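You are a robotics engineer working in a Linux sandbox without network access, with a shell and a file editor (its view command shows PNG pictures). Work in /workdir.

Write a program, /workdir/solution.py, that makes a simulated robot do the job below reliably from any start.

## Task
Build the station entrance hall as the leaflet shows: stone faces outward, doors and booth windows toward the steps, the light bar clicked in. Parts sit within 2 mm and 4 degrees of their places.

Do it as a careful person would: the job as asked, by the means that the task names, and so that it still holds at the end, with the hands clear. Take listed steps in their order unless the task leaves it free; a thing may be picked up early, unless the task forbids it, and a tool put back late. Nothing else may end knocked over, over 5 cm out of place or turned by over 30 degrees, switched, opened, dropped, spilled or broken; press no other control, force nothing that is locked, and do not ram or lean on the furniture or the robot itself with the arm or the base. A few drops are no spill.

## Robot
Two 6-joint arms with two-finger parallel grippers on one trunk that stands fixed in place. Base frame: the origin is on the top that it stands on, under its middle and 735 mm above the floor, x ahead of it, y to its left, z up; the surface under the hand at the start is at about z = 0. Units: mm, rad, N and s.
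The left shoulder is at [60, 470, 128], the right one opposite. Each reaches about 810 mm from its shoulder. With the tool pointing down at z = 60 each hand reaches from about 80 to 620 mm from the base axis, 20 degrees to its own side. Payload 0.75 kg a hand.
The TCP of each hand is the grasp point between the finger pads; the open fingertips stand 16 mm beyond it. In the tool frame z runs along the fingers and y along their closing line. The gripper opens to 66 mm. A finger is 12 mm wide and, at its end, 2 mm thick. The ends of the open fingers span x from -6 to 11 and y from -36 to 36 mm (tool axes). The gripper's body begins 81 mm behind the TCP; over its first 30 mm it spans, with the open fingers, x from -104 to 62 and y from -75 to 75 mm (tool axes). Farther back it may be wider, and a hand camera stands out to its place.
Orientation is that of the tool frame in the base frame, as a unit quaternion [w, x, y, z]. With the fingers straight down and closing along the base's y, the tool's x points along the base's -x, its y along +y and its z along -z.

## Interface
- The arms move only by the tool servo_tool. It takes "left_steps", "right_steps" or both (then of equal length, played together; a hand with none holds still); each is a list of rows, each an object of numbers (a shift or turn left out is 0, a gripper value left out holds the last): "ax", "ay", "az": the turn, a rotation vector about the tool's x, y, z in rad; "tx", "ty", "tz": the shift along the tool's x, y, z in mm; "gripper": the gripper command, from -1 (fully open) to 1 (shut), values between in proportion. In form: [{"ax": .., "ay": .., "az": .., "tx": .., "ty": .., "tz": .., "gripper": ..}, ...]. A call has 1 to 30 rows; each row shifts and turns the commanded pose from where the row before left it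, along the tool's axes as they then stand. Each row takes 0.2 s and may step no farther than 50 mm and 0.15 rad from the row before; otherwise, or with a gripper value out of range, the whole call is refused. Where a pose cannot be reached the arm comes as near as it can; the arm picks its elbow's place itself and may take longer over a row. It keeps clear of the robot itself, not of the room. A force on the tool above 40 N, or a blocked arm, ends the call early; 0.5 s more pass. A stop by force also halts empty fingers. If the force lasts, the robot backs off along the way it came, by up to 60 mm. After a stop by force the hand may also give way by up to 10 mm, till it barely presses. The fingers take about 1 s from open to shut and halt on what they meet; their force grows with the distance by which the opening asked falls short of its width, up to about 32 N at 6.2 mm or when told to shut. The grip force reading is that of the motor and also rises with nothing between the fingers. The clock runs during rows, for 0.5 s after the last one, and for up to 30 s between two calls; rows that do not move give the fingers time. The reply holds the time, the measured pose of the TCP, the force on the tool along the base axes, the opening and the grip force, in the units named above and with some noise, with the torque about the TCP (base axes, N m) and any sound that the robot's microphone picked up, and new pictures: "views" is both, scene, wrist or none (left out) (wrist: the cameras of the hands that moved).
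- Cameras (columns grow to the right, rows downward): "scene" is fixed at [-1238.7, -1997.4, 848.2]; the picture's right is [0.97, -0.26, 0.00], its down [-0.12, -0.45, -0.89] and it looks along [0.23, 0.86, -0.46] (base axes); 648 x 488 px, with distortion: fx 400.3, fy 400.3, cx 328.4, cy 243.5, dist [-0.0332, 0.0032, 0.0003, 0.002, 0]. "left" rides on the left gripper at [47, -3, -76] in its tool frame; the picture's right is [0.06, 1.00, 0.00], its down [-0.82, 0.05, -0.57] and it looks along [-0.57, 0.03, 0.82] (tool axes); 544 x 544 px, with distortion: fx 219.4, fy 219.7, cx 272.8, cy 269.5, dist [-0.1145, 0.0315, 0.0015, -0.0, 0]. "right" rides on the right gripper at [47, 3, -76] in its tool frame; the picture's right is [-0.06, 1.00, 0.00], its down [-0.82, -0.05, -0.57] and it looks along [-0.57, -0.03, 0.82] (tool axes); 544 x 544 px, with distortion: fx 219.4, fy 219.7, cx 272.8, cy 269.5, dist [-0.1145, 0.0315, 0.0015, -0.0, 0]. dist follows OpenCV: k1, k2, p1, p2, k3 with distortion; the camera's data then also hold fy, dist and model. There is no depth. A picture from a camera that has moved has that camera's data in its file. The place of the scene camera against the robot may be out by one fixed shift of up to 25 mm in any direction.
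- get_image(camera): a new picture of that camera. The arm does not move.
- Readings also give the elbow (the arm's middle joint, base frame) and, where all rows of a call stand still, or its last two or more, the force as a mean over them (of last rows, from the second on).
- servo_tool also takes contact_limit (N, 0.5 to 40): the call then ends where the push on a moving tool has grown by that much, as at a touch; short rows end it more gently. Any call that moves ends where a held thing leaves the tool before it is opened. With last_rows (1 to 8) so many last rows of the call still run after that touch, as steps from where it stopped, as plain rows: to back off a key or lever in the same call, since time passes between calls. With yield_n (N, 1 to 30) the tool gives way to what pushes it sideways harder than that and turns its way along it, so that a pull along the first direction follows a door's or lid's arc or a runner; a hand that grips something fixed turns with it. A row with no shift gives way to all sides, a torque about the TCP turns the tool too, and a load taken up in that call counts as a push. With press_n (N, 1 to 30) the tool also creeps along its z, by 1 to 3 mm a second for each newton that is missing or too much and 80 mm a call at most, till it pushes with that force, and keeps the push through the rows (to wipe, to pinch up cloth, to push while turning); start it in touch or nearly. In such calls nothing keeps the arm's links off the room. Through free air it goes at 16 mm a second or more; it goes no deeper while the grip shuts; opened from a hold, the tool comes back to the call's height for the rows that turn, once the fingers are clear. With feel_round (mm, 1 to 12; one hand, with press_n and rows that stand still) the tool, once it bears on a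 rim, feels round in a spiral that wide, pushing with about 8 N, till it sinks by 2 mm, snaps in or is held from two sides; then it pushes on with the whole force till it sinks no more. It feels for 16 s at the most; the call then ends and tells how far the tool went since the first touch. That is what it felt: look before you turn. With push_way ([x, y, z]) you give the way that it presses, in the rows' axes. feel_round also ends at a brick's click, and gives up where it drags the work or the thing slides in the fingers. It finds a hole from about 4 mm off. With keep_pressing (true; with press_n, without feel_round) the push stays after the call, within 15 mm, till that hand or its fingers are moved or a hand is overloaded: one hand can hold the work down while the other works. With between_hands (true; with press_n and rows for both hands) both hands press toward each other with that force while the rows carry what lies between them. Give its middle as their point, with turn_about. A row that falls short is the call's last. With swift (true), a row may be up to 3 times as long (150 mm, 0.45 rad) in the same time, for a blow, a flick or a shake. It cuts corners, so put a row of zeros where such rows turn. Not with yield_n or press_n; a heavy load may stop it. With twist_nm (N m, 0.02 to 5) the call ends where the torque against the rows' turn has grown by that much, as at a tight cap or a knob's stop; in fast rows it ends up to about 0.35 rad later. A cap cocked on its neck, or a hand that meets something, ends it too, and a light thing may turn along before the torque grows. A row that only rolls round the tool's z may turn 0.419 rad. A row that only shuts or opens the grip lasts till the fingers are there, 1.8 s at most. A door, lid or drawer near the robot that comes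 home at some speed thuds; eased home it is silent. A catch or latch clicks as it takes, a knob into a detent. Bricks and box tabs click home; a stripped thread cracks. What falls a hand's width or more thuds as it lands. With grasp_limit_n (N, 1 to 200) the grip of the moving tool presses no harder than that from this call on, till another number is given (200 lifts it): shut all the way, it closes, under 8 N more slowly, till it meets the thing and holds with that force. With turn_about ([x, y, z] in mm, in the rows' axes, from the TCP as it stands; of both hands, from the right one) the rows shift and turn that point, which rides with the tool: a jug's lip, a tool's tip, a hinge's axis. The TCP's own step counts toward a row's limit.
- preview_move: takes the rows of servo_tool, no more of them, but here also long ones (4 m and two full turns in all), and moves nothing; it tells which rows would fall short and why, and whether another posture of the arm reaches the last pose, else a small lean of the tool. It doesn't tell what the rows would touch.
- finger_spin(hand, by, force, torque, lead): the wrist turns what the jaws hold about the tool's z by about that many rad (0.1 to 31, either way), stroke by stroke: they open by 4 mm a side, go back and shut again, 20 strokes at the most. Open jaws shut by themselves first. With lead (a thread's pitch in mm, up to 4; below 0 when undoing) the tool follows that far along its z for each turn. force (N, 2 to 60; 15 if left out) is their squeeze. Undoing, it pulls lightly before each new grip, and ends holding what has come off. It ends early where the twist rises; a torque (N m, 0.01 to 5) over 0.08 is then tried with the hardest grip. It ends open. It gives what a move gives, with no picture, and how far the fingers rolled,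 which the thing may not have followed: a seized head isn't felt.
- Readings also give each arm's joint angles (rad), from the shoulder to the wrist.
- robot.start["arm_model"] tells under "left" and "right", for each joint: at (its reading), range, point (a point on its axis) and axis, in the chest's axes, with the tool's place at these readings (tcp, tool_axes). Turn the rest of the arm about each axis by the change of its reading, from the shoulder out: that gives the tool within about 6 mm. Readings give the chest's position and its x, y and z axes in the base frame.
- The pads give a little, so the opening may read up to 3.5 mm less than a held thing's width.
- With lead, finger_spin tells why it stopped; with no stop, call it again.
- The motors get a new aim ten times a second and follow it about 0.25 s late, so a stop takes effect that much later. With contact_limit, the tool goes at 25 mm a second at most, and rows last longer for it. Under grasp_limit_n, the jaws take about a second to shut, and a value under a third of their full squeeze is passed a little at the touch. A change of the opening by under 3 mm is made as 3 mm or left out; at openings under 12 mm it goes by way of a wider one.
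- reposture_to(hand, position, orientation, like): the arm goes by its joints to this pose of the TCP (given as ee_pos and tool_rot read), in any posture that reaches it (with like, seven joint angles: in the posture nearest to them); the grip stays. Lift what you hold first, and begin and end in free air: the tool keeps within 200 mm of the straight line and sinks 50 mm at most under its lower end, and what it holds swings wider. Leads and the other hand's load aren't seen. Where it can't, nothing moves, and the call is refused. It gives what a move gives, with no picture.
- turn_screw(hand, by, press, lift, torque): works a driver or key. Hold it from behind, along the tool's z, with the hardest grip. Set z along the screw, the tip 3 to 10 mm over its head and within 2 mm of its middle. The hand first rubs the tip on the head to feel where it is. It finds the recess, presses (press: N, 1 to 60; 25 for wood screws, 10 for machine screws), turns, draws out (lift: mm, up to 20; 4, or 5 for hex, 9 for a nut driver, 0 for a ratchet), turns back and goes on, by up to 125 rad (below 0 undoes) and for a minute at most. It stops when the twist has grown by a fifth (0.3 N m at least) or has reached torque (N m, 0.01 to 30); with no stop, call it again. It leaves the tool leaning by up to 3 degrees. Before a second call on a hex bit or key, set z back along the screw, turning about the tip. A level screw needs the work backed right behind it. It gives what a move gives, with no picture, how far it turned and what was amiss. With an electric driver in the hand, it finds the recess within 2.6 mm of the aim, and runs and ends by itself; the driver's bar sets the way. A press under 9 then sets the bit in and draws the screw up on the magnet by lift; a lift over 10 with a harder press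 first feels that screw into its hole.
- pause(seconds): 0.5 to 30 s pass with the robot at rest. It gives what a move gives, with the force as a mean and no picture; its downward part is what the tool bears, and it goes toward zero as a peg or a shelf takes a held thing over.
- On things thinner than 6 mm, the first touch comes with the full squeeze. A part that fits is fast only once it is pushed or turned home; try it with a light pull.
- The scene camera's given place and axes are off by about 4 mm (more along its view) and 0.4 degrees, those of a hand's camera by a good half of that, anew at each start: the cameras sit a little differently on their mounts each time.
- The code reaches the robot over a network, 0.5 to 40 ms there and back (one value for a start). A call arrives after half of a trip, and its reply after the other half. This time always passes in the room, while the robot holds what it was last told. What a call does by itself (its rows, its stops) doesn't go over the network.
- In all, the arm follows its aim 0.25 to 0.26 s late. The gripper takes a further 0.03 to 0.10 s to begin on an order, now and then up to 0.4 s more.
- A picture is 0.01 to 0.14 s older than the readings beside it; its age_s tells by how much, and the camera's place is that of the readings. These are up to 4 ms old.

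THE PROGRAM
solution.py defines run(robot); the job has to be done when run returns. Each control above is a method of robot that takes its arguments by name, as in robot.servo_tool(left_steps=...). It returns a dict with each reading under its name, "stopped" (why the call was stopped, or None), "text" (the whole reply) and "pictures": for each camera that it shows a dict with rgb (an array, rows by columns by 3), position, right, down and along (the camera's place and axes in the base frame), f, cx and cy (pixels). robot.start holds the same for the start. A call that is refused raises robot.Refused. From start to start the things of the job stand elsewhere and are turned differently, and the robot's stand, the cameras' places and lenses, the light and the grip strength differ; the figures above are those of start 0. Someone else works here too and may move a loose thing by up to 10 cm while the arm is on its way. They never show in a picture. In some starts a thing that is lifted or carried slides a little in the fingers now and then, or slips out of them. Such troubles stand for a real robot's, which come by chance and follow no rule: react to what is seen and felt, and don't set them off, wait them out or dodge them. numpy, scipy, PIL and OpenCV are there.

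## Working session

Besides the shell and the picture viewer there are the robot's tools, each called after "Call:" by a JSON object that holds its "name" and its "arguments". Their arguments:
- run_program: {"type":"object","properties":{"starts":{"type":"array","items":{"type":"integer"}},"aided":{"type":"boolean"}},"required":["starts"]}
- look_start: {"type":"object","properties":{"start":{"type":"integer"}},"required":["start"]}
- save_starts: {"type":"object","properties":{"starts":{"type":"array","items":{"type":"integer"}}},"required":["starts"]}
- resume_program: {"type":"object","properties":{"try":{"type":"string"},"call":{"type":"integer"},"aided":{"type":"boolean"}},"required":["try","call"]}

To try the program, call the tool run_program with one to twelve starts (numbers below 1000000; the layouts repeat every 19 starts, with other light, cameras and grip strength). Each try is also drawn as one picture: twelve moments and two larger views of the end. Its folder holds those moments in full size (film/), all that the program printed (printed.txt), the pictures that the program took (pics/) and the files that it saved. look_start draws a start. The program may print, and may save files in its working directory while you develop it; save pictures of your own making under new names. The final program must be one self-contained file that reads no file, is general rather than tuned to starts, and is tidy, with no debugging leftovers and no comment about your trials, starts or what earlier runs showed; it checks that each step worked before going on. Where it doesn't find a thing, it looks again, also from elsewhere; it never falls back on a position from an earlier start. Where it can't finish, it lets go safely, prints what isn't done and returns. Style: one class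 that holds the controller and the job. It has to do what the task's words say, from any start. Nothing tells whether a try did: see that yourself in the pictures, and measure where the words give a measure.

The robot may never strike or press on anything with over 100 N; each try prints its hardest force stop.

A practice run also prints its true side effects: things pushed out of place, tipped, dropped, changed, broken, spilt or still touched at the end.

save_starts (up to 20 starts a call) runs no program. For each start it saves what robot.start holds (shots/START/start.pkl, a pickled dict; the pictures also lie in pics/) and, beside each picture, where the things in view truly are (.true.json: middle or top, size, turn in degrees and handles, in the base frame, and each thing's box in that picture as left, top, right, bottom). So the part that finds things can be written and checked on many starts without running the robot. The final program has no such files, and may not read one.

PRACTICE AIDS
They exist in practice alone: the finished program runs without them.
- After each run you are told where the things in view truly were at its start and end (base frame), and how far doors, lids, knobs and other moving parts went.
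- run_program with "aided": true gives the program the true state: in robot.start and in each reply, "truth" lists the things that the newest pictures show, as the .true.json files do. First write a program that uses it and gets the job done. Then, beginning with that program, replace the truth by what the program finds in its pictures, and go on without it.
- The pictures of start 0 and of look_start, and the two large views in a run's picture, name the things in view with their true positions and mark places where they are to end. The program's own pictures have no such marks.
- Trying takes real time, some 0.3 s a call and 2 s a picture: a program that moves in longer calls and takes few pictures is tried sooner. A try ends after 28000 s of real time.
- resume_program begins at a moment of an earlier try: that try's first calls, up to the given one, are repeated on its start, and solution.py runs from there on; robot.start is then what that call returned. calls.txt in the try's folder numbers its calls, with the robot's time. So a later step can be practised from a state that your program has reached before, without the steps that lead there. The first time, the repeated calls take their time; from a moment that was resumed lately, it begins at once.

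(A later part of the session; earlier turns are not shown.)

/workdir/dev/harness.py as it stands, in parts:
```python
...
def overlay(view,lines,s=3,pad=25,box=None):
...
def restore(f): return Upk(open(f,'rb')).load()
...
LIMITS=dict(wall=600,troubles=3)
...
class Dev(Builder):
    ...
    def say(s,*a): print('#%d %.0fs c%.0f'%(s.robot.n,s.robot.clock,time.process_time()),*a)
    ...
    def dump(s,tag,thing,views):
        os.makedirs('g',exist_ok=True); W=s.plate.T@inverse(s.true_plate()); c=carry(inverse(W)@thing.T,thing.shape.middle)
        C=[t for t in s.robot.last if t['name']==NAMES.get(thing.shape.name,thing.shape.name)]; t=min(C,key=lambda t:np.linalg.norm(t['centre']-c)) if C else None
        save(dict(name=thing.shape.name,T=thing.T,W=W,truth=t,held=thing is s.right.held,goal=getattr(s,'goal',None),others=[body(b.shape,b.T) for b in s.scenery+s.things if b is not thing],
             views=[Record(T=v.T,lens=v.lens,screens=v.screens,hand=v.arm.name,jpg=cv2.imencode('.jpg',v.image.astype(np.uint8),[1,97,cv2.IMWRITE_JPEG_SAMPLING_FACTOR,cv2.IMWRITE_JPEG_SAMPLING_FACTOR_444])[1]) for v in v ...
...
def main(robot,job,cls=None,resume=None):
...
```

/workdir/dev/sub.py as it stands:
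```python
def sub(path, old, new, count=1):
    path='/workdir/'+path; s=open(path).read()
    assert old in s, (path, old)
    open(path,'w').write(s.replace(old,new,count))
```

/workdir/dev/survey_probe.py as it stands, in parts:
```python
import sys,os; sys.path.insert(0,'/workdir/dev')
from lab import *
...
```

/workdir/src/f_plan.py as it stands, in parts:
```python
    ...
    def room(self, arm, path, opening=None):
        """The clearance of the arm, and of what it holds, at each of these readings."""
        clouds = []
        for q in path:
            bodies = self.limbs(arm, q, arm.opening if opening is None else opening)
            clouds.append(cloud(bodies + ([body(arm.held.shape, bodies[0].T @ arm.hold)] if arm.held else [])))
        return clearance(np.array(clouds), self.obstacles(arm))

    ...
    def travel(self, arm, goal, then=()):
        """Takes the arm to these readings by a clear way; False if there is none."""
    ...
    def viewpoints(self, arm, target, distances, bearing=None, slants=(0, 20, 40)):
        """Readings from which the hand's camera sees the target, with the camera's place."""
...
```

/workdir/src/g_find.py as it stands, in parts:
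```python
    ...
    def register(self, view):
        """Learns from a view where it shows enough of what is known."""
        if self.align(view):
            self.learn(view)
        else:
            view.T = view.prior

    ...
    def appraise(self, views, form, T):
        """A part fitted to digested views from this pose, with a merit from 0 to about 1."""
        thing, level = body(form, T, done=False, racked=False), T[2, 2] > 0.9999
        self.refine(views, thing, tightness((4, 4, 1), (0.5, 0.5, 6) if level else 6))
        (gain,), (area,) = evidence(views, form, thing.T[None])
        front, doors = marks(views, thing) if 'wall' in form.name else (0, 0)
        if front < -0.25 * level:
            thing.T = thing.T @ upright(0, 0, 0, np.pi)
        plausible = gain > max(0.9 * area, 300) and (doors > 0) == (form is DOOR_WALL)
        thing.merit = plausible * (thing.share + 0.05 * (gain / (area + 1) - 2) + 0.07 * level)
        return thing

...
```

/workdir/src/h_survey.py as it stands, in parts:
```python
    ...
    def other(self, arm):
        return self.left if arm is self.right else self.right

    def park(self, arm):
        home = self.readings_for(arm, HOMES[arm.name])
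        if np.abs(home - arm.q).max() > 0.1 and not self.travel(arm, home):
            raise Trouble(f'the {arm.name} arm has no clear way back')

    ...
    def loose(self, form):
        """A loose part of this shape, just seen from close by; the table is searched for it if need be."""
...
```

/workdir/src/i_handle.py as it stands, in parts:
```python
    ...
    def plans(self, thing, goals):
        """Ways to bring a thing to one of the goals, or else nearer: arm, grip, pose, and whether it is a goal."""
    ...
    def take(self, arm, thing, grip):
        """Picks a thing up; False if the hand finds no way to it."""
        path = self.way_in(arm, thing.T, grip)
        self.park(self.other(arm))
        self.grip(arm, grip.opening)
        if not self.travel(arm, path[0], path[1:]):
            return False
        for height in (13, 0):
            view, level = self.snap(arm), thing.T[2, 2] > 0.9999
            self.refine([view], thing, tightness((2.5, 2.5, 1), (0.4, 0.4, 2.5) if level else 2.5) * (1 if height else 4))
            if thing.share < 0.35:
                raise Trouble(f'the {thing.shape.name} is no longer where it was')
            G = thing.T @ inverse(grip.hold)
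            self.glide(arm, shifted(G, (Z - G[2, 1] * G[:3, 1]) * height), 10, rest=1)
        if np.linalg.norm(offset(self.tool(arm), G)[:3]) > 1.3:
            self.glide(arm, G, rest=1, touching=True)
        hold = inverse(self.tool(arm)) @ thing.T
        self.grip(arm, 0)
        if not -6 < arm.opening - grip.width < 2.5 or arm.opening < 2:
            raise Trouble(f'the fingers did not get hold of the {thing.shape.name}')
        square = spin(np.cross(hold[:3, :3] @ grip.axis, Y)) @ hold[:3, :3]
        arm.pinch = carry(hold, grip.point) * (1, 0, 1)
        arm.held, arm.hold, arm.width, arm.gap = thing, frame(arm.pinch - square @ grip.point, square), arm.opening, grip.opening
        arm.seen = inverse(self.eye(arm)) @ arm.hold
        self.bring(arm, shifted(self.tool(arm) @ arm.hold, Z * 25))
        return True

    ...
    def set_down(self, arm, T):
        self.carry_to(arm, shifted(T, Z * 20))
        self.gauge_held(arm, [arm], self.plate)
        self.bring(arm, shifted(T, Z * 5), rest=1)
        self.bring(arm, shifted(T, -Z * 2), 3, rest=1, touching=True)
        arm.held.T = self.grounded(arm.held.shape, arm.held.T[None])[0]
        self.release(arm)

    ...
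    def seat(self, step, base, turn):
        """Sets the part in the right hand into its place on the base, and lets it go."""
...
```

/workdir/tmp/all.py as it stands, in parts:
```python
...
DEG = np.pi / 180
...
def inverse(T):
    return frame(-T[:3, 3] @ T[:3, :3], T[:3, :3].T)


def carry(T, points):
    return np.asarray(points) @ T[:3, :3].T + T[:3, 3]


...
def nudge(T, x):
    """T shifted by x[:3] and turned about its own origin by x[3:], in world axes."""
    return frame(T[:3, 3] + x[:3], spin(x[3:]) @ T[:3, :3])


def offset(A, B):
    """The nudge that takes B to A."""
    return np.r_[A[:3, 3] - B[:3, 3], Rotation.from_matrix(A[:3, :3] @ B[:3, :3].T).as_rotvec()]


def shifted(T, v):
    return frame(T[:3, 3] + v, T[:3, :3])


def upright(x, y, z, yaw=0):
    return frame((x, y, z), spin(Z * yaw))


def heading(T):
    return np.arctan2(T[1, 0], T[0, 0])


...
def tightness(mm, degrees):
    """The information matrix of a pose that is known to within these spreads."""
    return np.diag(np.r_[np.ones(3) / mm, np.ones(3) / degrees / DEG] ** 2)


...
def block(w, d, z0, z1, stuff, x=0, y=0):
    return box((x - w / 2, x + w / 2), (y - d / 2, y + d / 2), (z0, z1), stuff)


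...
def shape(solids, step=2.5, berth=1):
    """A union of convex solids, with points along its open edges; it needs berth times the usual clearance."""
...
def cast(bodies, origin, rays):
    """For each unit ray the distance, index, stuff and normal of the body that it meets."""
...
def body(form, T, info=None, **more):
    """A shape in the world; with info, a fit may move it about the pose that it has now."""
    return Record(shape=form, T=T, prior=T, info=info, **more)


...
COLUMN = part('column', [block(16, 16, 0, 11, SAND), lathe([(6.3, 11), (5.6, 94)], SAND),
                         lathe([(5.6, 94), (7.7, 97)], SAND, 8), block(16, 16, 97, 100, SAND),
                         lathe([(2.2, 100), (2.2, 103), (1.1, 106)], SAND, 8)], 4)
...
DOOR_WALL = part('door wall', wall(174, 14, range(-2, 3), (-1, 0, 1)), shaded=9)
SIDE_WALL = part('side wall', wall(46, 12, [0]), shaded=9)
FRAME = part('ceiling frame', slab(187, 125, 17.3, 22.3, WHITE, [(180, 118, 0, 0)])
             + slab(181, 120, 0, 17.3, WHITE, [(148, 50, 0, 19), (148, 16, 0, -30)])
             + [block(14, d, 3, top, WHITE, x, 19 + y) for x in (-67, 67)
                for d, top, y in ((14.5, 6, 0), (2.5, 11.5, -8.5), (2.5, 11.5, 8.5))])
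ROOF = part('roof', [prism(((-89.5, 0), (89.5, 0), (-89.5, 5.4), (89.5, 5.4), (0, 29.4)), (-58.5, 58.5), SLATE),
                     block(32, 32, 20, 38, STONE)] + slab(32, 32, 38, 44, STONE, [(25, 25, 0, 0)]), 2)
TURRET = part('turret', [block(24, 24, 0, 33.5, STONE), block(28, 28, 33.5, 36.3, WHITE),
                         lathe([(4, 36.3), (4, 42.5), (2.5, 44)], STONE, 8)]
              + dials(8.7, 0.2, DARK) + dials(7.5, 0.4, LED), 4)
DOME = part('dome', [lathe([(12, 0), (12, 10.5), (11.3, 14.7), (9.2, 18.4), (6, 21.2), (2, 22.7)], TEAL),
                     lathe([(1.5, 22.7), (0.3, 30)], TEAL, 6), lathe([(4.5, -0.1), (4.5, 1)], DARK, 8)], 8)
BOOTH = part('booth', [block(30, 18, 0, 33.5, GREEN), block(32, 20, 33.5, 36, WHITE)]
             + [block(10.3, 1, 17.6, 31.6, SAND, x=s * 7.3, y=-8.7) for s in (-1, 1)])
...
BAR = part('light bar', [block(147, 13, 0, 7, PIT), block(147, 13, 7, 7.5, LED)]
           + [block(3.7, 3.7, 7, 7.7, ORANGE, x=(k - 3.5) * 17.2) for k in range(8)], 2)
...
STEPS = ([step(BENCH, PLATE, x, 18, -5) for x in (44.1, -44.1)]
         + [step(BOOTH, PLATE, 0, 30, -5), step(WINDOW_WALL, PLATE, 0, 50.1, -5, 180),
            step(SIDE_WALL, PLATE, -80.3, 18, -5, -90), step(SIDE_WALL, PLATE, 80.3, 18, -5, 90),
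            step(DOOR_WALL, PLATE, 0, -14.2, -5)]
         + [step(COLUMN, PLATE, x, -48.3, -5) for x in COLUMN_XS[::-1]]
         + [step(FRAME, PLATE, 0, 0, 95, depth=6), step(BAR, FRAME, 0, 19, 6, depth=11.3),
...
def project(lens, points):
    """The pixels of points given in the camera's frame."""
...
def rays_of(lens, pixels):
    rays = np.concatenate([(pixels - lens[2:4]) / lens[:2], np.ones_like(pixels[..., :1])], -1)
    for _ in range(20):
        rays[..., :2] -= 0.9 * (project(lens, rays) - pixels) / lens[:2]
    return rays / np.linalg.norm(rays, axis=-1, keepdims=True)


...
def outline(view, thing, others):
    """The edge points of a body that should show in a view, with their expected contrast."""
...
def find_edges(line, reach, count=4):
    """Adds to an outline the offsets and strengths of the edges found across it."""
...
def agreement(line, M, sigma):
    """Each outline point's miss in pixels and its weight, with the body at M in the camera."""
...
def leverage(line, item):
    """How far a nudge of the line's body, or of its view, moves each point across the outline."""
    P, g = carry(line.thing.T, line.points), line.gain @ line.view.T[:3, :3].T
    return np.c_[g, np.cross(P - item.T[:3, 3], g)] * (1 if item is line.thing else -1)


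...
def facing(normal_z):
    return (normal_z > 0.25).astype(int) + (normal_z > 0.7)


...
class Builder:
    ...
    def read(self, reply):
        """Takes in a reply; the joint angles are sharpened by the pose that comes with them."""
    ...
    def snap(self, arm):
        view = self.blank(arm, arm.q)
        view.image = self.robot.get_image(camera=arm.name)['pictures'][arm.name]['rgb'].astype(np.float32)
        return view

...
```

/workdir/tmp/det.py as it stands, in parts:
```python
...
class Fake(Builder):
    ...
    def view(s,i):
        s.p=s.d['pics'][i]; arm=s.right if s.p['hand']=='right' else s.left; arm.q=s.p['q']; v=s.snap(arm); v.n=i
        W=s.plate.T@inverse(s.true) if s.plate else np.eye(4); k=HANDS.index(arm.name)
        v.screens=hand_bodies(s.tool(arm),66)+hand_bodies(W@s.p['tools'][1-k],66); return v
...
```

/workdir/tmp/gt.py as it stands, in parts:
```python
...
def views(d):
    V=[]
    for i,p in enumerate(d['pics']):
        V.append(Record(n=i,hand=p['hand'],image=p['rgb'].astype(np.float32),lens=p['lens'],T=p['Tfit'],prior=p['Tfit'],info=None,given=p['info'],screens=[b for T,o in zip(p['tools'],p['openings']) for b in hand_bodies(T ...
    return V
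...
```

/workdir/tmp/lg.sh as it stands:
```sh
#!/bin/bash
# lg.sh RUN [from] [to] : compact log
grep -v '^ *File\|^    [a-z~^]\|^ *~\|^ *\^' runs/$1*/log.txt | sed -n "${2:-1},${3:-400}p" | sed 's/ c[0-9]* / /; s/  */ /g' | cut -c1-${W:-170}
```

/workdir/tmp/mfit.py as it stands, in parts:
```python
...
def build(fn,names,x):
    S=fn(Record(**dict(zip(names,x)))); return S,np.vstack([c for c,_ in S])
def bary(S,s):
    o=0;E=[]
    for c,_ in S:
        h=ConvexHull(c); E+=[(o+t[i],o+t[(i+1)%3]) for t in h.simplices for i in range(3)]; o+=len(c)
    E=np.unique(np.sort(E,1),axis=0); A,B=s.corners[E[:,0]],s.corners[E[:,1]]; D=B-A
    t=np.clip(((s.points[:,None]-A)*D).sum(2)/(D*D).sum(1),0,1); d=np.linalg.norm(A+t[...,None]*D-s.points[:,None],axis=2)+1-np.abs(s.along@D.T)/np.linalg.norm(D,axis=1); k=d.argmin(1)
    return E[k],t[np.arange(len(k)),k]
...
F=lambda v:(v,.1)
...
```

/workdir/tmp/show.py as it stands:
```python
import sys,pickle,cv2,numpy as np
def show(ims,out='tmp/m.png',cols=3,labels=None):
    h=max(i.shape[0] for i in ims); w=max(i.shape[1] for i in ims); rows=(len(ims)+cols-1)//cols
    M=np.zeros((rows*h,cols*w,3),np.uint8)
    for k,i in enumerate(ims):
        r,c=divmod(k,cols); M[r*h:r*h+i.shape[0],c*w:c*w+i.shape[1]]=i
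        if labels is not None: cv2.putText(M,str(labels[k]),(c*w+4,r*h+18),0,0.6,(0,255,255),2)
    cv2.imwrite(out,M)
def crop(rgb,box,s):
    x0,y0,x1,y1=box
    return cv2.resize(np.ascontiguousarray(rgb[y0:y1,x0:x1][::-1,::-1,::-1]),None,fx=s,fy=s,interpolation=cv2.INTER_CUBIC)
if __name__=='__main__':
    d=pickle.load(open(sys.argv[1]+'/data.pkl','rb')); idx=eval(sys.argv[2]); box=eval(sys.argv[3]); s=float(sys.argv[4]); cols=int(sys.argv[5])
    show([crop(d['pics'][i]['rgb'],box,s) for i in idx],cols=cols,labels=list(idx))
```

View /workdir/tmp/m.png

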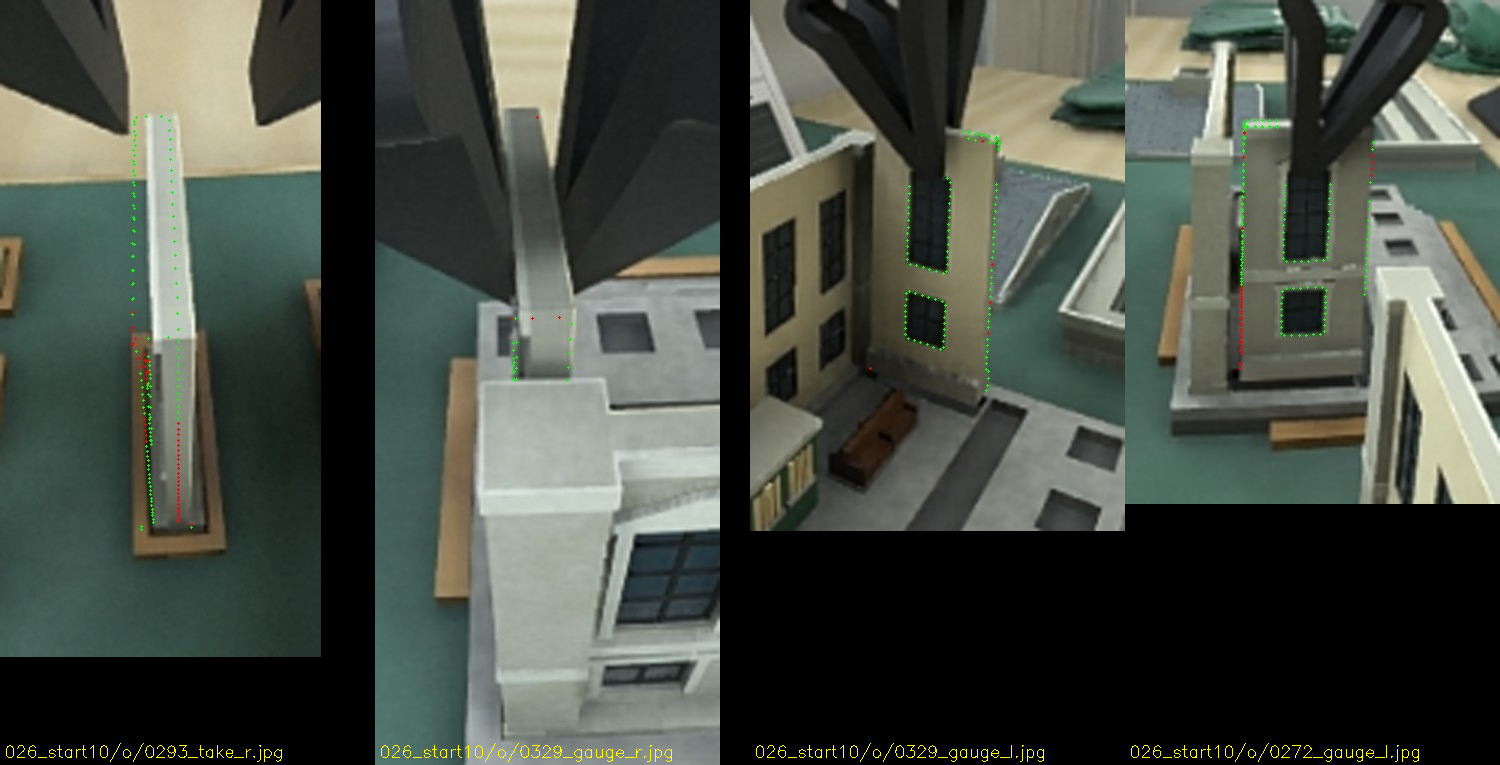

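```bash
cd /workdir; cat > tmp/gv.py <<'E'
"""gv.py scale cols file[:view[:pad]]... -> raw crops around the part"""
import sys; sys.path[:0]=['dev','tmp']
from harness import *
from show import show
FORMS={s.form.name:s.form for s in STEPS}
def loadg(f):
    g=restore(f)
    for v in g['views']: v.image=cv2.imdecode(v.jpg,1).astype(np.float32); v.info=None; v.prior=v.T
    return g
def cropof(v,T,form,s,pad=8,gain=1.25,box=None):
    u=project(v.lens,carry(inverse(v.T)@T,form.box if box is None else box)); x0,y0,x1,y1=np.clip(np.r_[u.min(0)-pad,u.max(0)+pad],0,544).astype(int)
    s=min(s,900/max(x1-x0,y1-y0))
    return cv2.resize(np.clip(v.image[y0:y1,x0:x1][::-1,::-1,::-1]*gain,0,255).astype(np.uint8),None,fx=s,fy=s,interpolation=cv2.INTER_CUBIC)
def strip(ims,out='tmp/m.png'):
    h=max(i.shape[0] for i in ims); cv2.imwrite(out,np.hstack([np.pad(i,((0,h-i.shape[0]),(0,4),(0,0))) for i in ims]))
if __name__=='__main__':
    ims=[]
    for a in sys.argv[2:]:
        f,k=a.split(':'); g=loadg(glob.glob('runs/%s*/g/%s*'%tuple(f.split('/')))[0]); ims.append(cropof(g['views'][int(k)],g['T'],FORMS[g['name']],float(sys.argv[1])))
    strip(ims)
E
python tmp/gv.py 6 026/0272:1 026/0329:1 026/0256:0 026/0450:0 026/0286:1
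```

```text
(no output)
```

View /workdir/tmp/m.png

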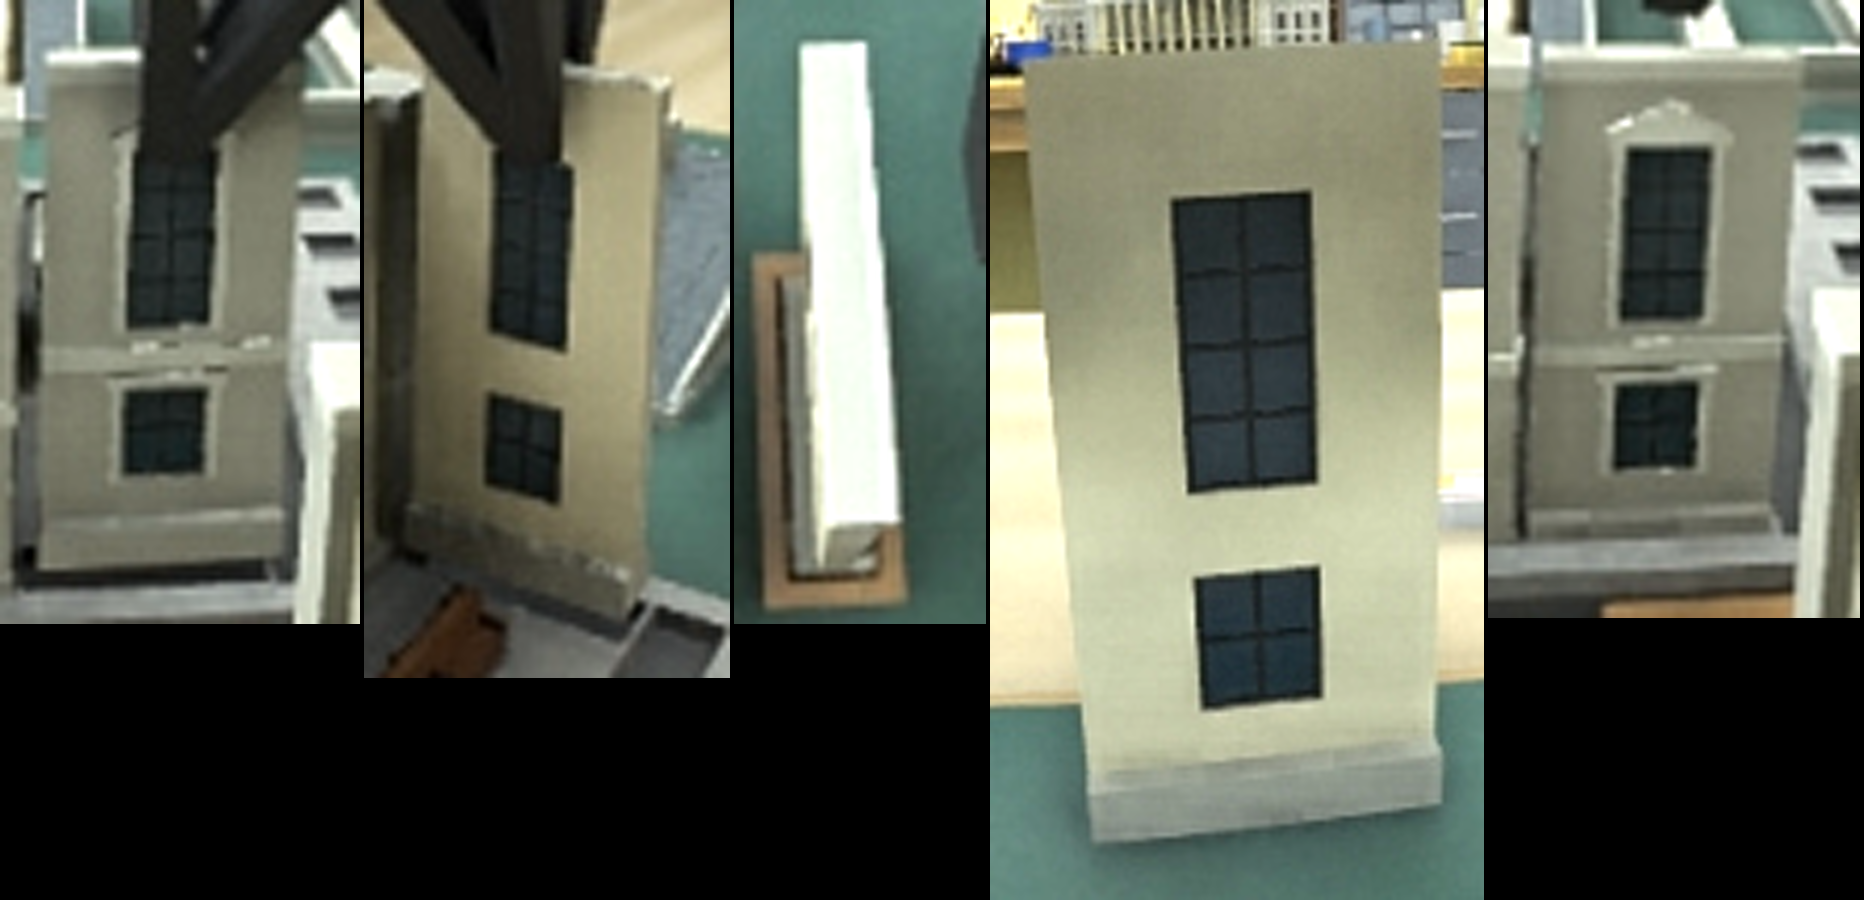

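```bash
cd /workdir; cat > solution.py <<'E'
import sys; sys.path.insert(0,'/workdir/dev')
from harness import *
def around(b,thing,n=13):
    form=thing.shape; c=carry(thing.T,form.middle); d=105+0.62*np.linalg.norm(form.high-form.low); views=[]; dirs=[]
    for arm,m in((b.right,n),(b.left,3)):
        b.park(b.other(arm)); C=[]
        for bear in (0,20,180):
            for q,p in b.viewpoints(arm,c,(d,d+50) if arm is b.right else (d+30,d+110),bear*DEG,(-20,5,30,55,75)):
                u=(p-c)/np.linalg.norm(p-c)
                if cast([o for o in b.things+b.scenery if o is not thing],p,-u[None])[0][0]>np.linalg.norm(p-c) and b.room(arm,[q])[0]>15: C.append((q,u,np.linalg.norm(p-c)))
        k=0
        while C and k<m:
            i=int(np.argmin([max([u@w for w in dirs],default=-u[2])+r/3000 for q,u,r in C])); q,u,r=C.pop(i)
            if dirs and max(u@w for w in dirs)>.985: break
            if b.travel(arm,q):
                v=b.snap(arm); b.register(v); views.append(v); dirs.append(u); k+=1
    b.say(form.name,len(views)); b.dump('round',thing,views)
def job(b):
    LIMITS['wall']=2500
    get=lambda f:[t for t in b.things if t.shape is f][0]
    n=int(os.getcwd().split('start')[-1])
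    for f in(FRAME,ROOF,TURRET,DOME,BAR,BOOTH):
        around(b,get(f),10)
    for f in(COLUMN,SIDE_WALL,DOOR_WALL):
        b.park(b.left); t=b.loose(f); b.park(b.left)
        arm,grip,T,final=next(b.plans(t,[shifted(b.plate.T@[s for s in STEPS if s.form is f][0].place,Z*0)])); assert b.take(arm,t,grip)
        T=upright(*{COLUMN.name:(225,-300,9),SIDE_WALL.name:(222,-215,9),DOOR_WALL.name:(337.8,-200,16)}[f.name],heading(T))
        if f is DOOR_WALL: b.seat(STEPS[6],b.plate,STEPS[6].place)
        else: b.set_down(arm,T)
        around(b,t)
def run(robot): main(robot,job,resume=('018_start10',69))
E
python - <<'E'
import sys; sys.path.insert(0,'/workdir/dev')
from sub import sub
sub('src/g_find.py',"(0.5, 0.5, 6) if level","(0.05, 0.05, 6) if level")
sub('src/i_handle.py',"(0.4, 0.4, 2.5) if level","(0.05, 0.05, 2.5) if level")
E
```

```text
(no output)
```

Call:
{"name": "resume_program", "arguments": {"try": "018_start10", "call": 69, "aided": true}}

```text
start 10: the program ran to its end; ended at 1174 s after 504 calls; force stops 0; side effects: none; picture: runs/027_start10/film.png
truly, at the start (base frame, mm): window wall middle [405.0, 35.0, 59.0], turned -90.0 degrees; door wall middle [350.0, 35.0, 59.0], turned -90.0 degrees; short side wall middle [295.0, 85.0, 59.0], turned -90.0 degrees; double bench middle [151.0, -40.0, 9.0], turned 2.0 degrees; short side wall middle [295.0, -15.0, 59.0], turned -90.0 degrees; double bench middle [115.0, -336.0, 9.0], turned -47.0 degrees; ticket booth middle [117.0, 28.0, 18.0], turned -178.0 degrees; column middle [235.0, 135.0, 62.0], turned -90.0 degrees; column middle [235.0, 95.0, 62.0], turned -90.0 degrees; column middle [235.0, 55.0, 62.0], turned -90.0 degrees; column middle [235.0, 15.0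, 62.0], turned -90.0 degrees; column middle [235.0, -25.0, 62.0], turned -90.0 degrees; column middle [235.0, -65.0, 62.0], turned -90.0 degrees; ceiling frame middle [275.0, -435.0, 20.0], turned -90.0 degrees; gabled roof middle [430.0, -450.0, 31.0], turned -90.0 degrees; clock turret middle [474.0, -186.0, 31.0], turned -12.0 degrees
truly, at the end (base frame, mm): window wall middle [405.0, 35.0, 59.0], turned -90.0 degrees; door wall middle [338.0, -200.0, 66.0], turned -90.0 degrees; short side wall middle [295.0, 85.0, 59.0], turned -90.0 degrees; short side wall middle [219.0, -213.0, 59.0], turned -177.0 degrees; double bench middle [115.0, -336.0, 9.0], turned -47.0 degrees; ticket booth middle [117.0, 28.0, 18.0], turned -178.0 degrees; column middle [235.0, 135.0, 62.0], turned -90.0 degrees; column middle [235.0, 95.0, 62.0], turned -90.0 degrees; column middle [235.0, 55.0, 62.0], turned -90.0 degrees; column middle [235.0, 15.0, 62.0], turned -90.0 degrees; column middle [235.0, -25.0, 62.0], turned -90.0 degrees; column middle [225.0, -299.0, 62.0], turned -91.0 degrees; ceiling frame middle [275.0, -435.0, 20.0], turned -90.0 degrees; gabled roof middle [430.0, -450.0, 31.0], turned -90.0 degrees; clock turret middle [474.0, -186.0, 31.0], turned -12.0 degrees; dome middle [477.0, -255.0, 24.0], turned 30.0 degrees
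```

```bash
cd /workdir; tmp/lg.sh 027 | grep -v 'bring to [189]' | head -60; ls runs/027_start10/g | grep round
cat > tmp/t1.py <<'E'
import sys; sys.path[:0]=['dev','tmp']
from gv import *
g=loadg(glob.glob('runs/027*/g/*round_%s*'%sys.argv[1])[0]); s=float(sys.argv[2])
V=g['views']; V=[V[i] for i in eval(sys.argv[4])] if len(sys.argv)>4 else V
show([cropof(v,g['T'],FORMS[g['name']],s,6,1.1) for v in V],cols=int(sys.argv[3]),labels=range(len(V)))
E
python tmp/t1.py side 2.2 8
```

```text
#111 210s ceiling frame 10
#151 305s roof 10
#200 409s turret 13
#241 500s dome 10
#287 592s light bar 13
#320 689s booth 8
#323 697s take right column point [ 0 0 97] axis [0. 1. 0.] cost 0.0 tool z [ 0. 0. -1.] x [0.03 1. 0. ]
#327 703s refine share 0.60 n 115 [0.2 -1.1 -1.3 | 0.0 0.0 -0.2]
#329 704s refine share 0.60 n 123 [0.6 0.3 0.7 | 0.0 0.0 0.1]
#332 707s taken opening 12.7 [-0.4 -0.0 0.5 | 0.0 0.0 -0.0]
#332 707s set down at [ 225. -300. 9.] up [0. 0. 1.]
#335 711s gauge n 111 *0.71/2.5(1.7) 0.71/2.5(1.9) 0.71/2.4(3.3) change [-0.0 1.6 1.1 | 1.0 0.2 -0.2] cams 0.8/0.86
 at (222.4 -296.4 83.2) yaw -90.1 tilt 2.2 truth [ 223. -296. 84.] -90 2
#398 859s column 14
#400 865s take right side wall point [ 0 0 92] axis [0. 1. 0.] cost 0.0 tool z [ 0. 0. -1.] x [0.04 1. 0. ]
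#404 872s refine share 0.68 n 134 [0.6 -0.9 0.5 | 0.0 0.0 -1.8]
#406 873s refine share 0.67 n 135 [-0.2 -0.2 -0.4 | 0.0 0.0 0.3]
#409 876s taken opening 4.3 [0.6 -0.0 -0.7 | 0.0 0.2 -0.0]
#409 876s set down at [ 222. -215. 9.] up [0. 0. 1.]
#413 886s gauge n 80 0.56/1.6(1.6) *0.60/1.9(1.6) 0.44/2.7(14.0) change [1.1 0.3 0.6 | 0.0 -0.4 -3.0] cams 0.5/0.83
 at (217.9 -212.1 77.7) yaw 177.0 tilt 0.5 truth [ 219. -213. 77.] 180 0
#479 1019s side wall 16
#481 1025s take right door wall point [ 0 0 92] axis [-0. -1. -0.] cost 0.4 tool z [ 0.02 0.34 -0.94] x [-0.04 -0.94 -0.34]
#485 1031s refine share 0.73 n 449 [-0.3 0.5 -3.7 | 0.0 0.0 -0.2]
#487 1032s refine share 0.86 n 186 [-0.4 5.0 1.0 | 0.0 0.0 -0.3]
#491 1037s taken opening 4.6 [-3.2 -0.0 -6.6 | 0.0 -0.4 -0.0]
#497 1048s gauge n 660 *0.73/1.7(6.2) 0.76/1.7(7.5) 0.74/1.6(8.5) change [-0.2 -6.0 2.8 | 0.1 -0.1 0.0] cams 0.7/0.89 0.4/0.81
 at (335.6 -205.8 85.6) yaw -90.4 tilt 1.0 truth [ 336. -207. 85.] -91 1 goal [-2.5 -4.8 19.6 | 1.0 0.1 -0.4]
#501 1052s gauge n 620 *0.75/1.6(1.3) 0.75/1.6(1.6) 0.72/1.8(4.1) change [0.1 -0.8 -0.2 | 0.3 -0.1 -0.1] cams 0.7/0.89 0.2/0.85
 at (338.3 -202.3 73.7) yaw -89.9 tilt 0.1 truth [ 338. -203. 74.] -90 0 goal [0.5 -2.3 7.7 | 0.0 -0.1 0.1]
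#502 1054s bring to 3.5 -> [1.1 1.6 4.4 | 0.6 -0.2 -0.6] F [ 0.8 -1.3 3.6]
#504 1056s bring to 3.5 -> [1.8 -0.4 4.6 | 0.1 -0.5 0.0] F [-1.7 -1.2 9. ]
#506 1058s bring to 3.5 -> [0.0 0.8 3.2 | 0.2 -0.6 -0.2] F [ 0.4 -0.2 1.6]
#508 1060s bring to -2.0 -> [1.5 0.7 -0.1 | 0.1 -0.2 -0.1] F [-4.3 -4.9 3.3]
#510 1060s gauge n 675 *0.76/1.5(1.3) 0.76/1.5(1.2) 0.72/1.8(3.5) change [-1.2 0.1 -0.1 | 0.1 0.8 0.1] cams 0.7/0.89 0.3/0.80
 at (338.8 -199.4 65.7) yaw -90.0 tilt 0.6 truth [ 339. -200. 66.] -90 1 goal [0.6 0.8 -0.3 | 0.2 0.5 0.0]
#515 1064s gauge n 733 *0.83/1.8(0.7) 0.83/1.8(0.6) 0.81/1.9(1.6) change [0.3 0.3 0.2 | -0.0 -0.3 -0.2] cams 0.5/0.89 0.3/0.83
 at (337.9 -199.7 66.2) yaw -90.2 tilt 0.3 truth [ 338. -200. 66.] -90 0 goal [0.3 0.3 0.2 | -0.0 -0.3 -0.2]
#573 1174s door wall 16
#573 1174s END wall 853 rss 221 MB
0111_round_ceilingframe.pkl
0151_round_roof.pkl
0200_round_turret.pkl
0241_round_dome.pkl
0287_round_lightbar.pkl
0320_round_booth.pkl
0398_round_column.pkl
0479_round_sidewall.pkl
0573_round_doorwall.pkl
```

View /workdir/tmp/m.png

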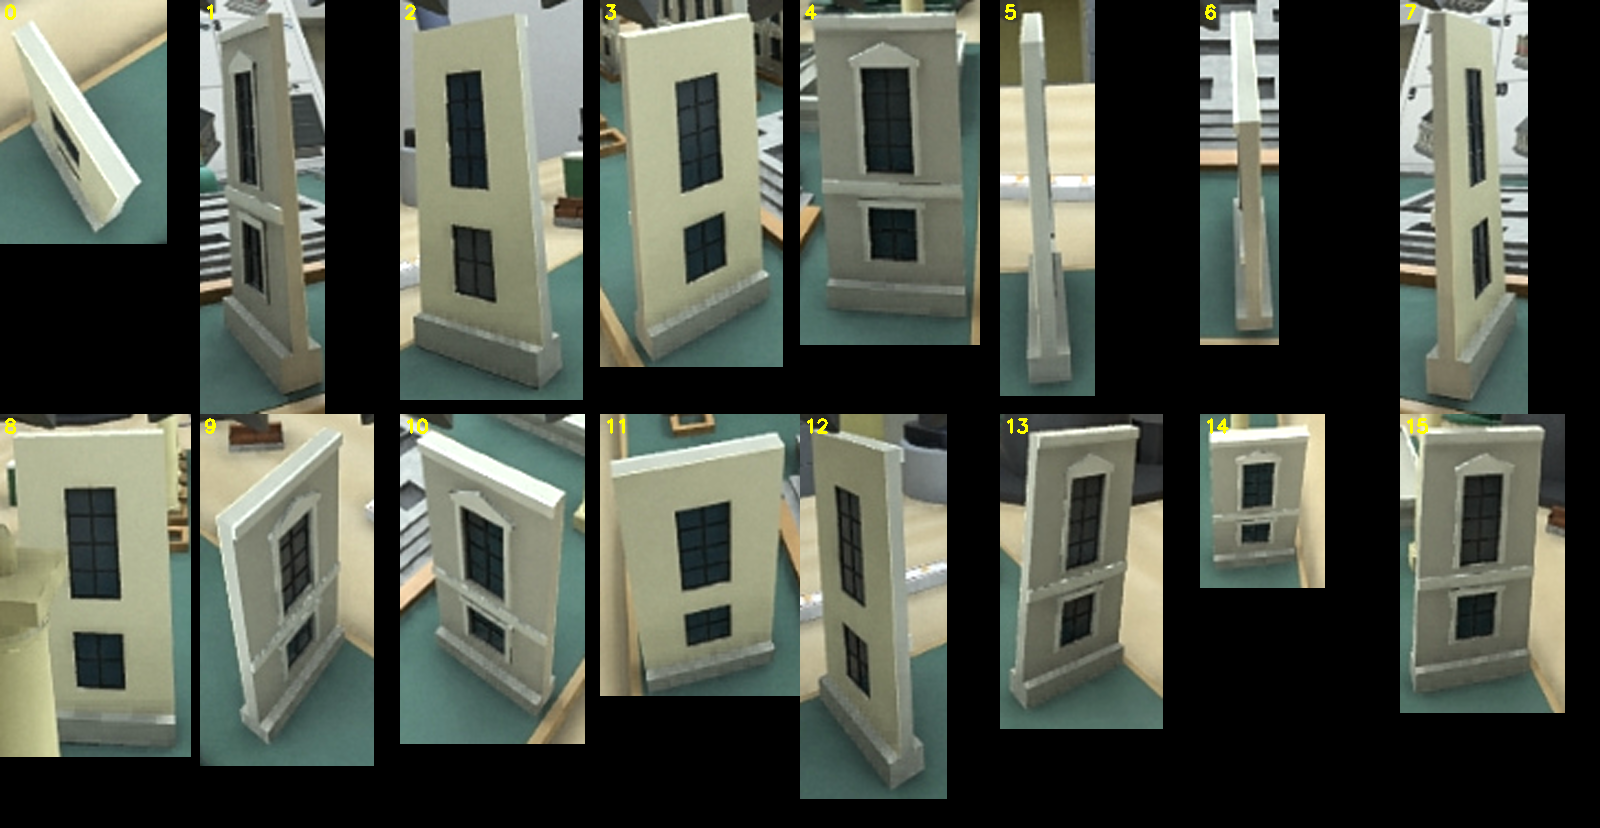

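```bash
cd /workdir; cat > tmp/mf2.py <<'E'
"""parametric model fit with free cameras"""
import sys; sys.path[:0]=['dev','tmp']
from gv import *
from mfit import build,bary,F
def mf2(fn,P,name,run='027',step=1.2,zoom=3,pics=None,cols=4,drop=None,info=tightness((3,3,.3),(.1,.1,3)),T0=None):
    g=loadg(glob.glob('runs/%s*/g/*round_%s*'%(run,name))[0]); V=g['views']
    names=list(P); x0=np.array([v[0] if isinstance(v,tuple) else v for v in P.values()],float); sd=np.array([v[1] if isinstance(v,tuple) else 1. for v in P.values()]); x=x0.copy()
    b=body(None,g['T'] if T0 is None else g['T']@T0,info); n=len(x); N=n+6+6*len(V); CI=tightness(.5,.12)
    for it,(reach,sg) in enumerate([(10,5),(8,4),(6,3),(4,2),(4,1.5),(4,1.2),(3,1),(3,.8),(3,.7),(3,.6),(3,.6)]):
        S,C=build(fn,names,x); s=shape(S,step)
        if drop: k=~drop(s,Record(**dict(zip(names,x)))); s.points,s.along,s.n1,s.n2=s.points[k],s.along[k],s.n1[k],s.n2[k]
        E,t=bary(S,s); dC=np.array([(build(fn,names,x+e*.01)[1]-C)/.01 for e in np.eye(len(x))]); dP=dC[:,E[:,0]]*(1-t)[:,None]+dC[:,E[:,1]]*t[:,None]
        H=np.zeros((N,N)); gr=np.zeros(N); w0=1/sd**2*(1e4 if it<4 else 1); H[:n,:n]=np.diag(w0); gr[:n]=(x0-x)*w0; L=[]; b.shape=s
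        sl=slice(n,n+6); H[sl,sl]+=b.info; gr[sl]+=b.info@offset(b.prior,b.T)
        for i,v in enumerate(V):
            cs=slice(n+6+6*i,n+12+6*i); ci=CI*(1e3 if it<3 else 1); H[cs,cs]+=ci; gr[cs]+=ci@offset(v.prior,v.T); l=outline(v,b,g['others'])
            if not len(l.uv): continue
            L.append(find_edges(l,reach)); l.miss,l.weight=agreement(l,inverse(v.T)@b.T,sg); G=l.gain@v.T[:3,:3].T; J=np.zeros((len(G),N))
            J[:,sl]=leverage(l,b); J[:,cs]=leverage(l,v); J[:,:n]=np.einsum('pnk,nk->np',dP[:,l.index],G@b.T[:3,:3]); W=J.T*l.weight/2; H+=W@J; gr+=W@l.miss
        st=np.linalg.solve(H,gr); x+=st[:n]; b.T=nudge(b.T,st[n:n+6])
        for i,v in enumerate(V): v.T=nudge(v.T,st[n+6+6*i:n+12+6*i])
    e=np.sqrt(np.diag(np.linalg.inv(H)))[:n]; T=inverse(g['W'])@b.T
    print(' '.join('%s=%.2f%s'%(k,v,'?' if q>.3 else '') for k,v,q in zip(names,x,e)),'\n shares',np.round([l.weight.mean() for l in L],2),'rms %.2f'%np.sqrt(sum((l.weight*l.miss**2).sum() for l in L)/sum(l.weight.sum() for l in L)))
    print(' foot',T[:3,3],'yaw %.1f'%(heading(T)/DEG),'truth',g['truth']['centre'],g['truth']['yaw'],g['truth']['size'],'cam moves',np.round([np.linalg.norm(v.T[:3,3]-v.prior[:3,3]) for v in V],1))
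    col={}
    for l in L:
        v=l.view; G=np.stack(np.meshgrid(np.arange(544.),np.arange(440.)),-1); lo,hi=l.uv.min(0).astype(int),l.uv.max(0).astype(int); G=G[lo[1]:hi[1],lo[0]:hi[0]]
        if not G.size: continue
        r,who,stuff,nrm=cast([l.thing]+v.screens,v.T[:3,3],rays_of(v.lens,G.reshape(-1,2))@v.T[:3,:3].T); key=(stuff*10+facing(nrm[:,2])).reshape(G.shape[:2]).astype(np.float32)*(who==0).reshape(G.shape[:2])
        ok=(cv2.erode(key,np.ones((3,3)))==cv2.dilate(key,np.ones((3,3))))&(key>0)
        for k in np.unique(key[ok]): col.setdefault(int(k),[]).append(v.image[lo[1]:hi[1],lo[0]:hi[0]][ok&(key==k)])
    print({k:np.median(np.vstack(c),0).astype(int).tolist() for k,c in sorted(col.items())})
    strip([overlay(l.view,[l],zoom,8) for l in ([L[i] for i in pics] if pics else L[:4])]); return b,V,L
E
cat > tmp/t2.py <<'E'
from mf2 import *
def m(p):
    S=[block(p.L,p.D,0,p.ph,PAVING),box((-p.l,p.l),(p.f,0),(p.ph,p.H),STONE),box((-p.l,p.l),(0,p.b),(p.ph,p.H),CREAM),box((-p.l,p.l),(p.c,0),(p.ch,p.H),WHITE)]
    for z0,z1,y0,y1 in((p.u0,p.u1,p.U0,p.U1),(p.l0,p.l1,p.L0,p.L1)):
        S+=[box((-p.w,p.w),(0,p.wb),(z0,z1),GLASS),box((-p.W,p.W),(p.wf,0),(y0,y1),GLASS)]
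    return S
mf2(m,dict(L=(46,.3),D=(12,.3),H=F(100),ph=9,l=23,f=-2.6,b=2.6,c=-4,ch=96,u0=48,u1=84.5,l0=17,l1=37,U0=48,U1=84.5,L0=17,L1=37,w=8.15,W=8.15,wb=3.4,wf=-3.4),'side',pics=[1,2,5,9,10,12])
E
cd tmp; cd ..; python -c "
import sys; sys.path.insert(0,'tmp'); exec(open('tmp/t2.py').read())"
```

```text
L=45.99 D=11.52 H=100.08 ph=7.81 l=23.08 f=-0.35 b=5.67 c=-0.39 ch=96.08? u0=48.00? u1=84.50? l0=17.00? l1=37.00? U0=48.21 U1=83.98 L0=16.99 L1=35.82 w=8.15? W=8.05 wb=3.40? wf=-0.80 
 shares [0.69 0.58 0.66 0.72 0.71 0.53 0.64 0.58 0.81 0.75 0.64 0.7  0.65 0.82 0.73 0.84] rms 0.47
 foot [ 218.4  -211.69    9.48] yaw -177.2 truth [219.0, -213.0, 59.0] -177.0 [46.0, 12.0, 100.0] cam moves [2.  1.  0.3 1.4 0.8 0.5 1.4 1.4 0.8 1.1 1.3 2.5 1.5 1.  1.1 1. ]
{50: [78, 84, 73], 52: [105, 110, 101], 70: [111, 114, 98], 90: [141, 145, 118], 92: [205, 215, 203], 150: [26, 31, 30]}
```

View /workdir/tmp/m.png

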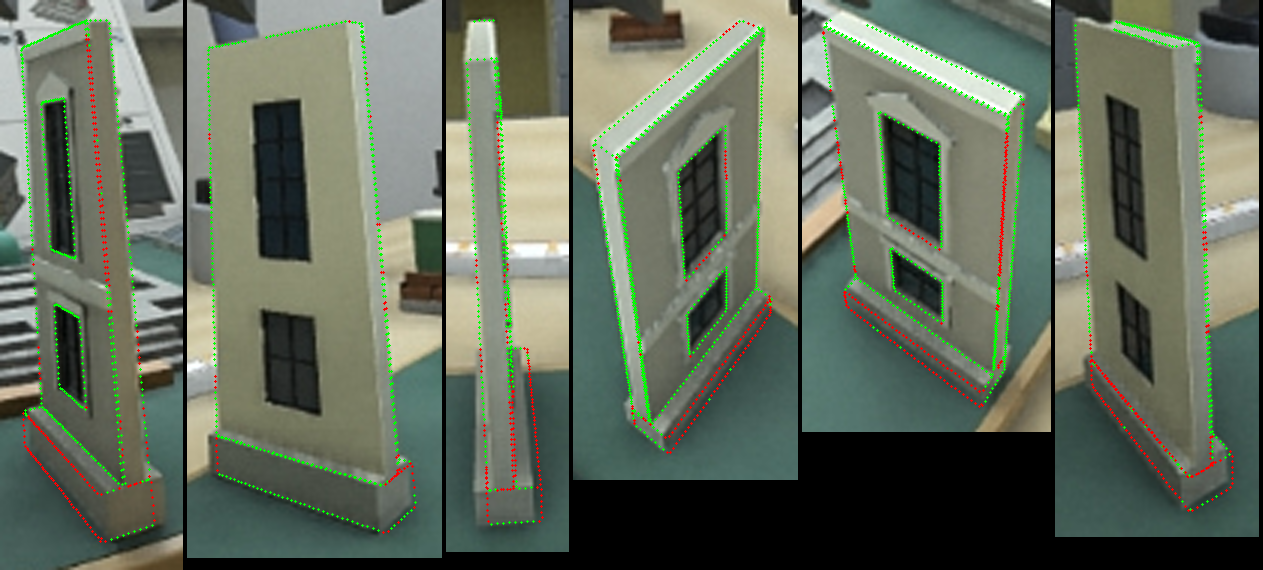

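```bash
cd /workdir; python - <<'E'
import sys; sys.path.insert(0,'dev')
from sub import sub
sub('tmp/mf2.py',"    b=body(None,g['T'] if T0 is None else g['T']@T0,info);","    t=g['truth']; Tt=g['W']@upright(*t['centre'][:2],t['foot_top_z'][0],t['yaw']*DEG); b=body(None,Tt if T0 is None else g['T']@T0,info);")
sub('tmp/mf2.py',"[(10,5),(8,4),(6,3),(4,2),","[(6,3),(6,2.5),(4,2),(4,1.5),(4,1.2),(4,1.2),")
sub('tmp/mf2.py',"1e4 if it<4","1e4 if it<5")
sub('tmp/mf2.py',"1e3 if it<3","1e3 if it<1")
sub('tmp/mf2.py',"tightness((3,3,.3),(.1,.1,3))","tightness((.5,.5,.3),(.1,.1,1))")
sub('tmp/t2.py',"f=-2.6,b=2.6,c=-4","f=-3,b=3,c=-4")
sub('tmp/t2.py',"wb=3.4,wf=-3.4","wb=3.5,wf=-3.5")
E
cat > tmp/r.sh <<'E'
#!/bin/bash
cd /workdir; f=$1; shift; python -c "
import sys; sys.path[:0]=['dev','tmp']; sys.argv=sys.argv[0:]; exec(open('tmp/$f.py').read())" "$@"
E
chmod +x tmp/r.sh; tmp/r.sh t2
```

```text
L=46.03 D=11.77 H=99.99 ph=8.44 l=23.11 f=-4.26 b=1.01 c=-5.42 ch=96.13 u0=47.75 u1=84.08 l0=16.44 l1=36.47 U0=48.55 U1=83.70 L0=18.19 L1=36.67 w=8.12 W=7.97 wb=1.38 wf=-4.80 
 shares [0.71 0.72 0.68 0.78 0.74 0.59 0.65 0.62 0.8  0.73 0.73 0.65 0.66 0.79 0.74 0.83] rms 0.46
 foot [ 218.49 -213.35    9.33] yaw -176.8 truth [219.0, -213.0, 59.0] -177.0 [46.0, 12.0, 100.0] cam moves [0.8 0.9 0.8 0.5 0.2 0.5 0.3 1.  0.5 1.1 0.4 0.4 1.  0.3 0.3 0.5]
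{50: [80, 85, 74], 52: [122, 129, 118], 70: [113, 115, 99], 72: [205, 215, 202], 80: [139, 143, 130], 82: [239, 249, 243], 90: [150, 153, 124], 92: [163, 167, 142], 150: [27, 35, 35]}
```

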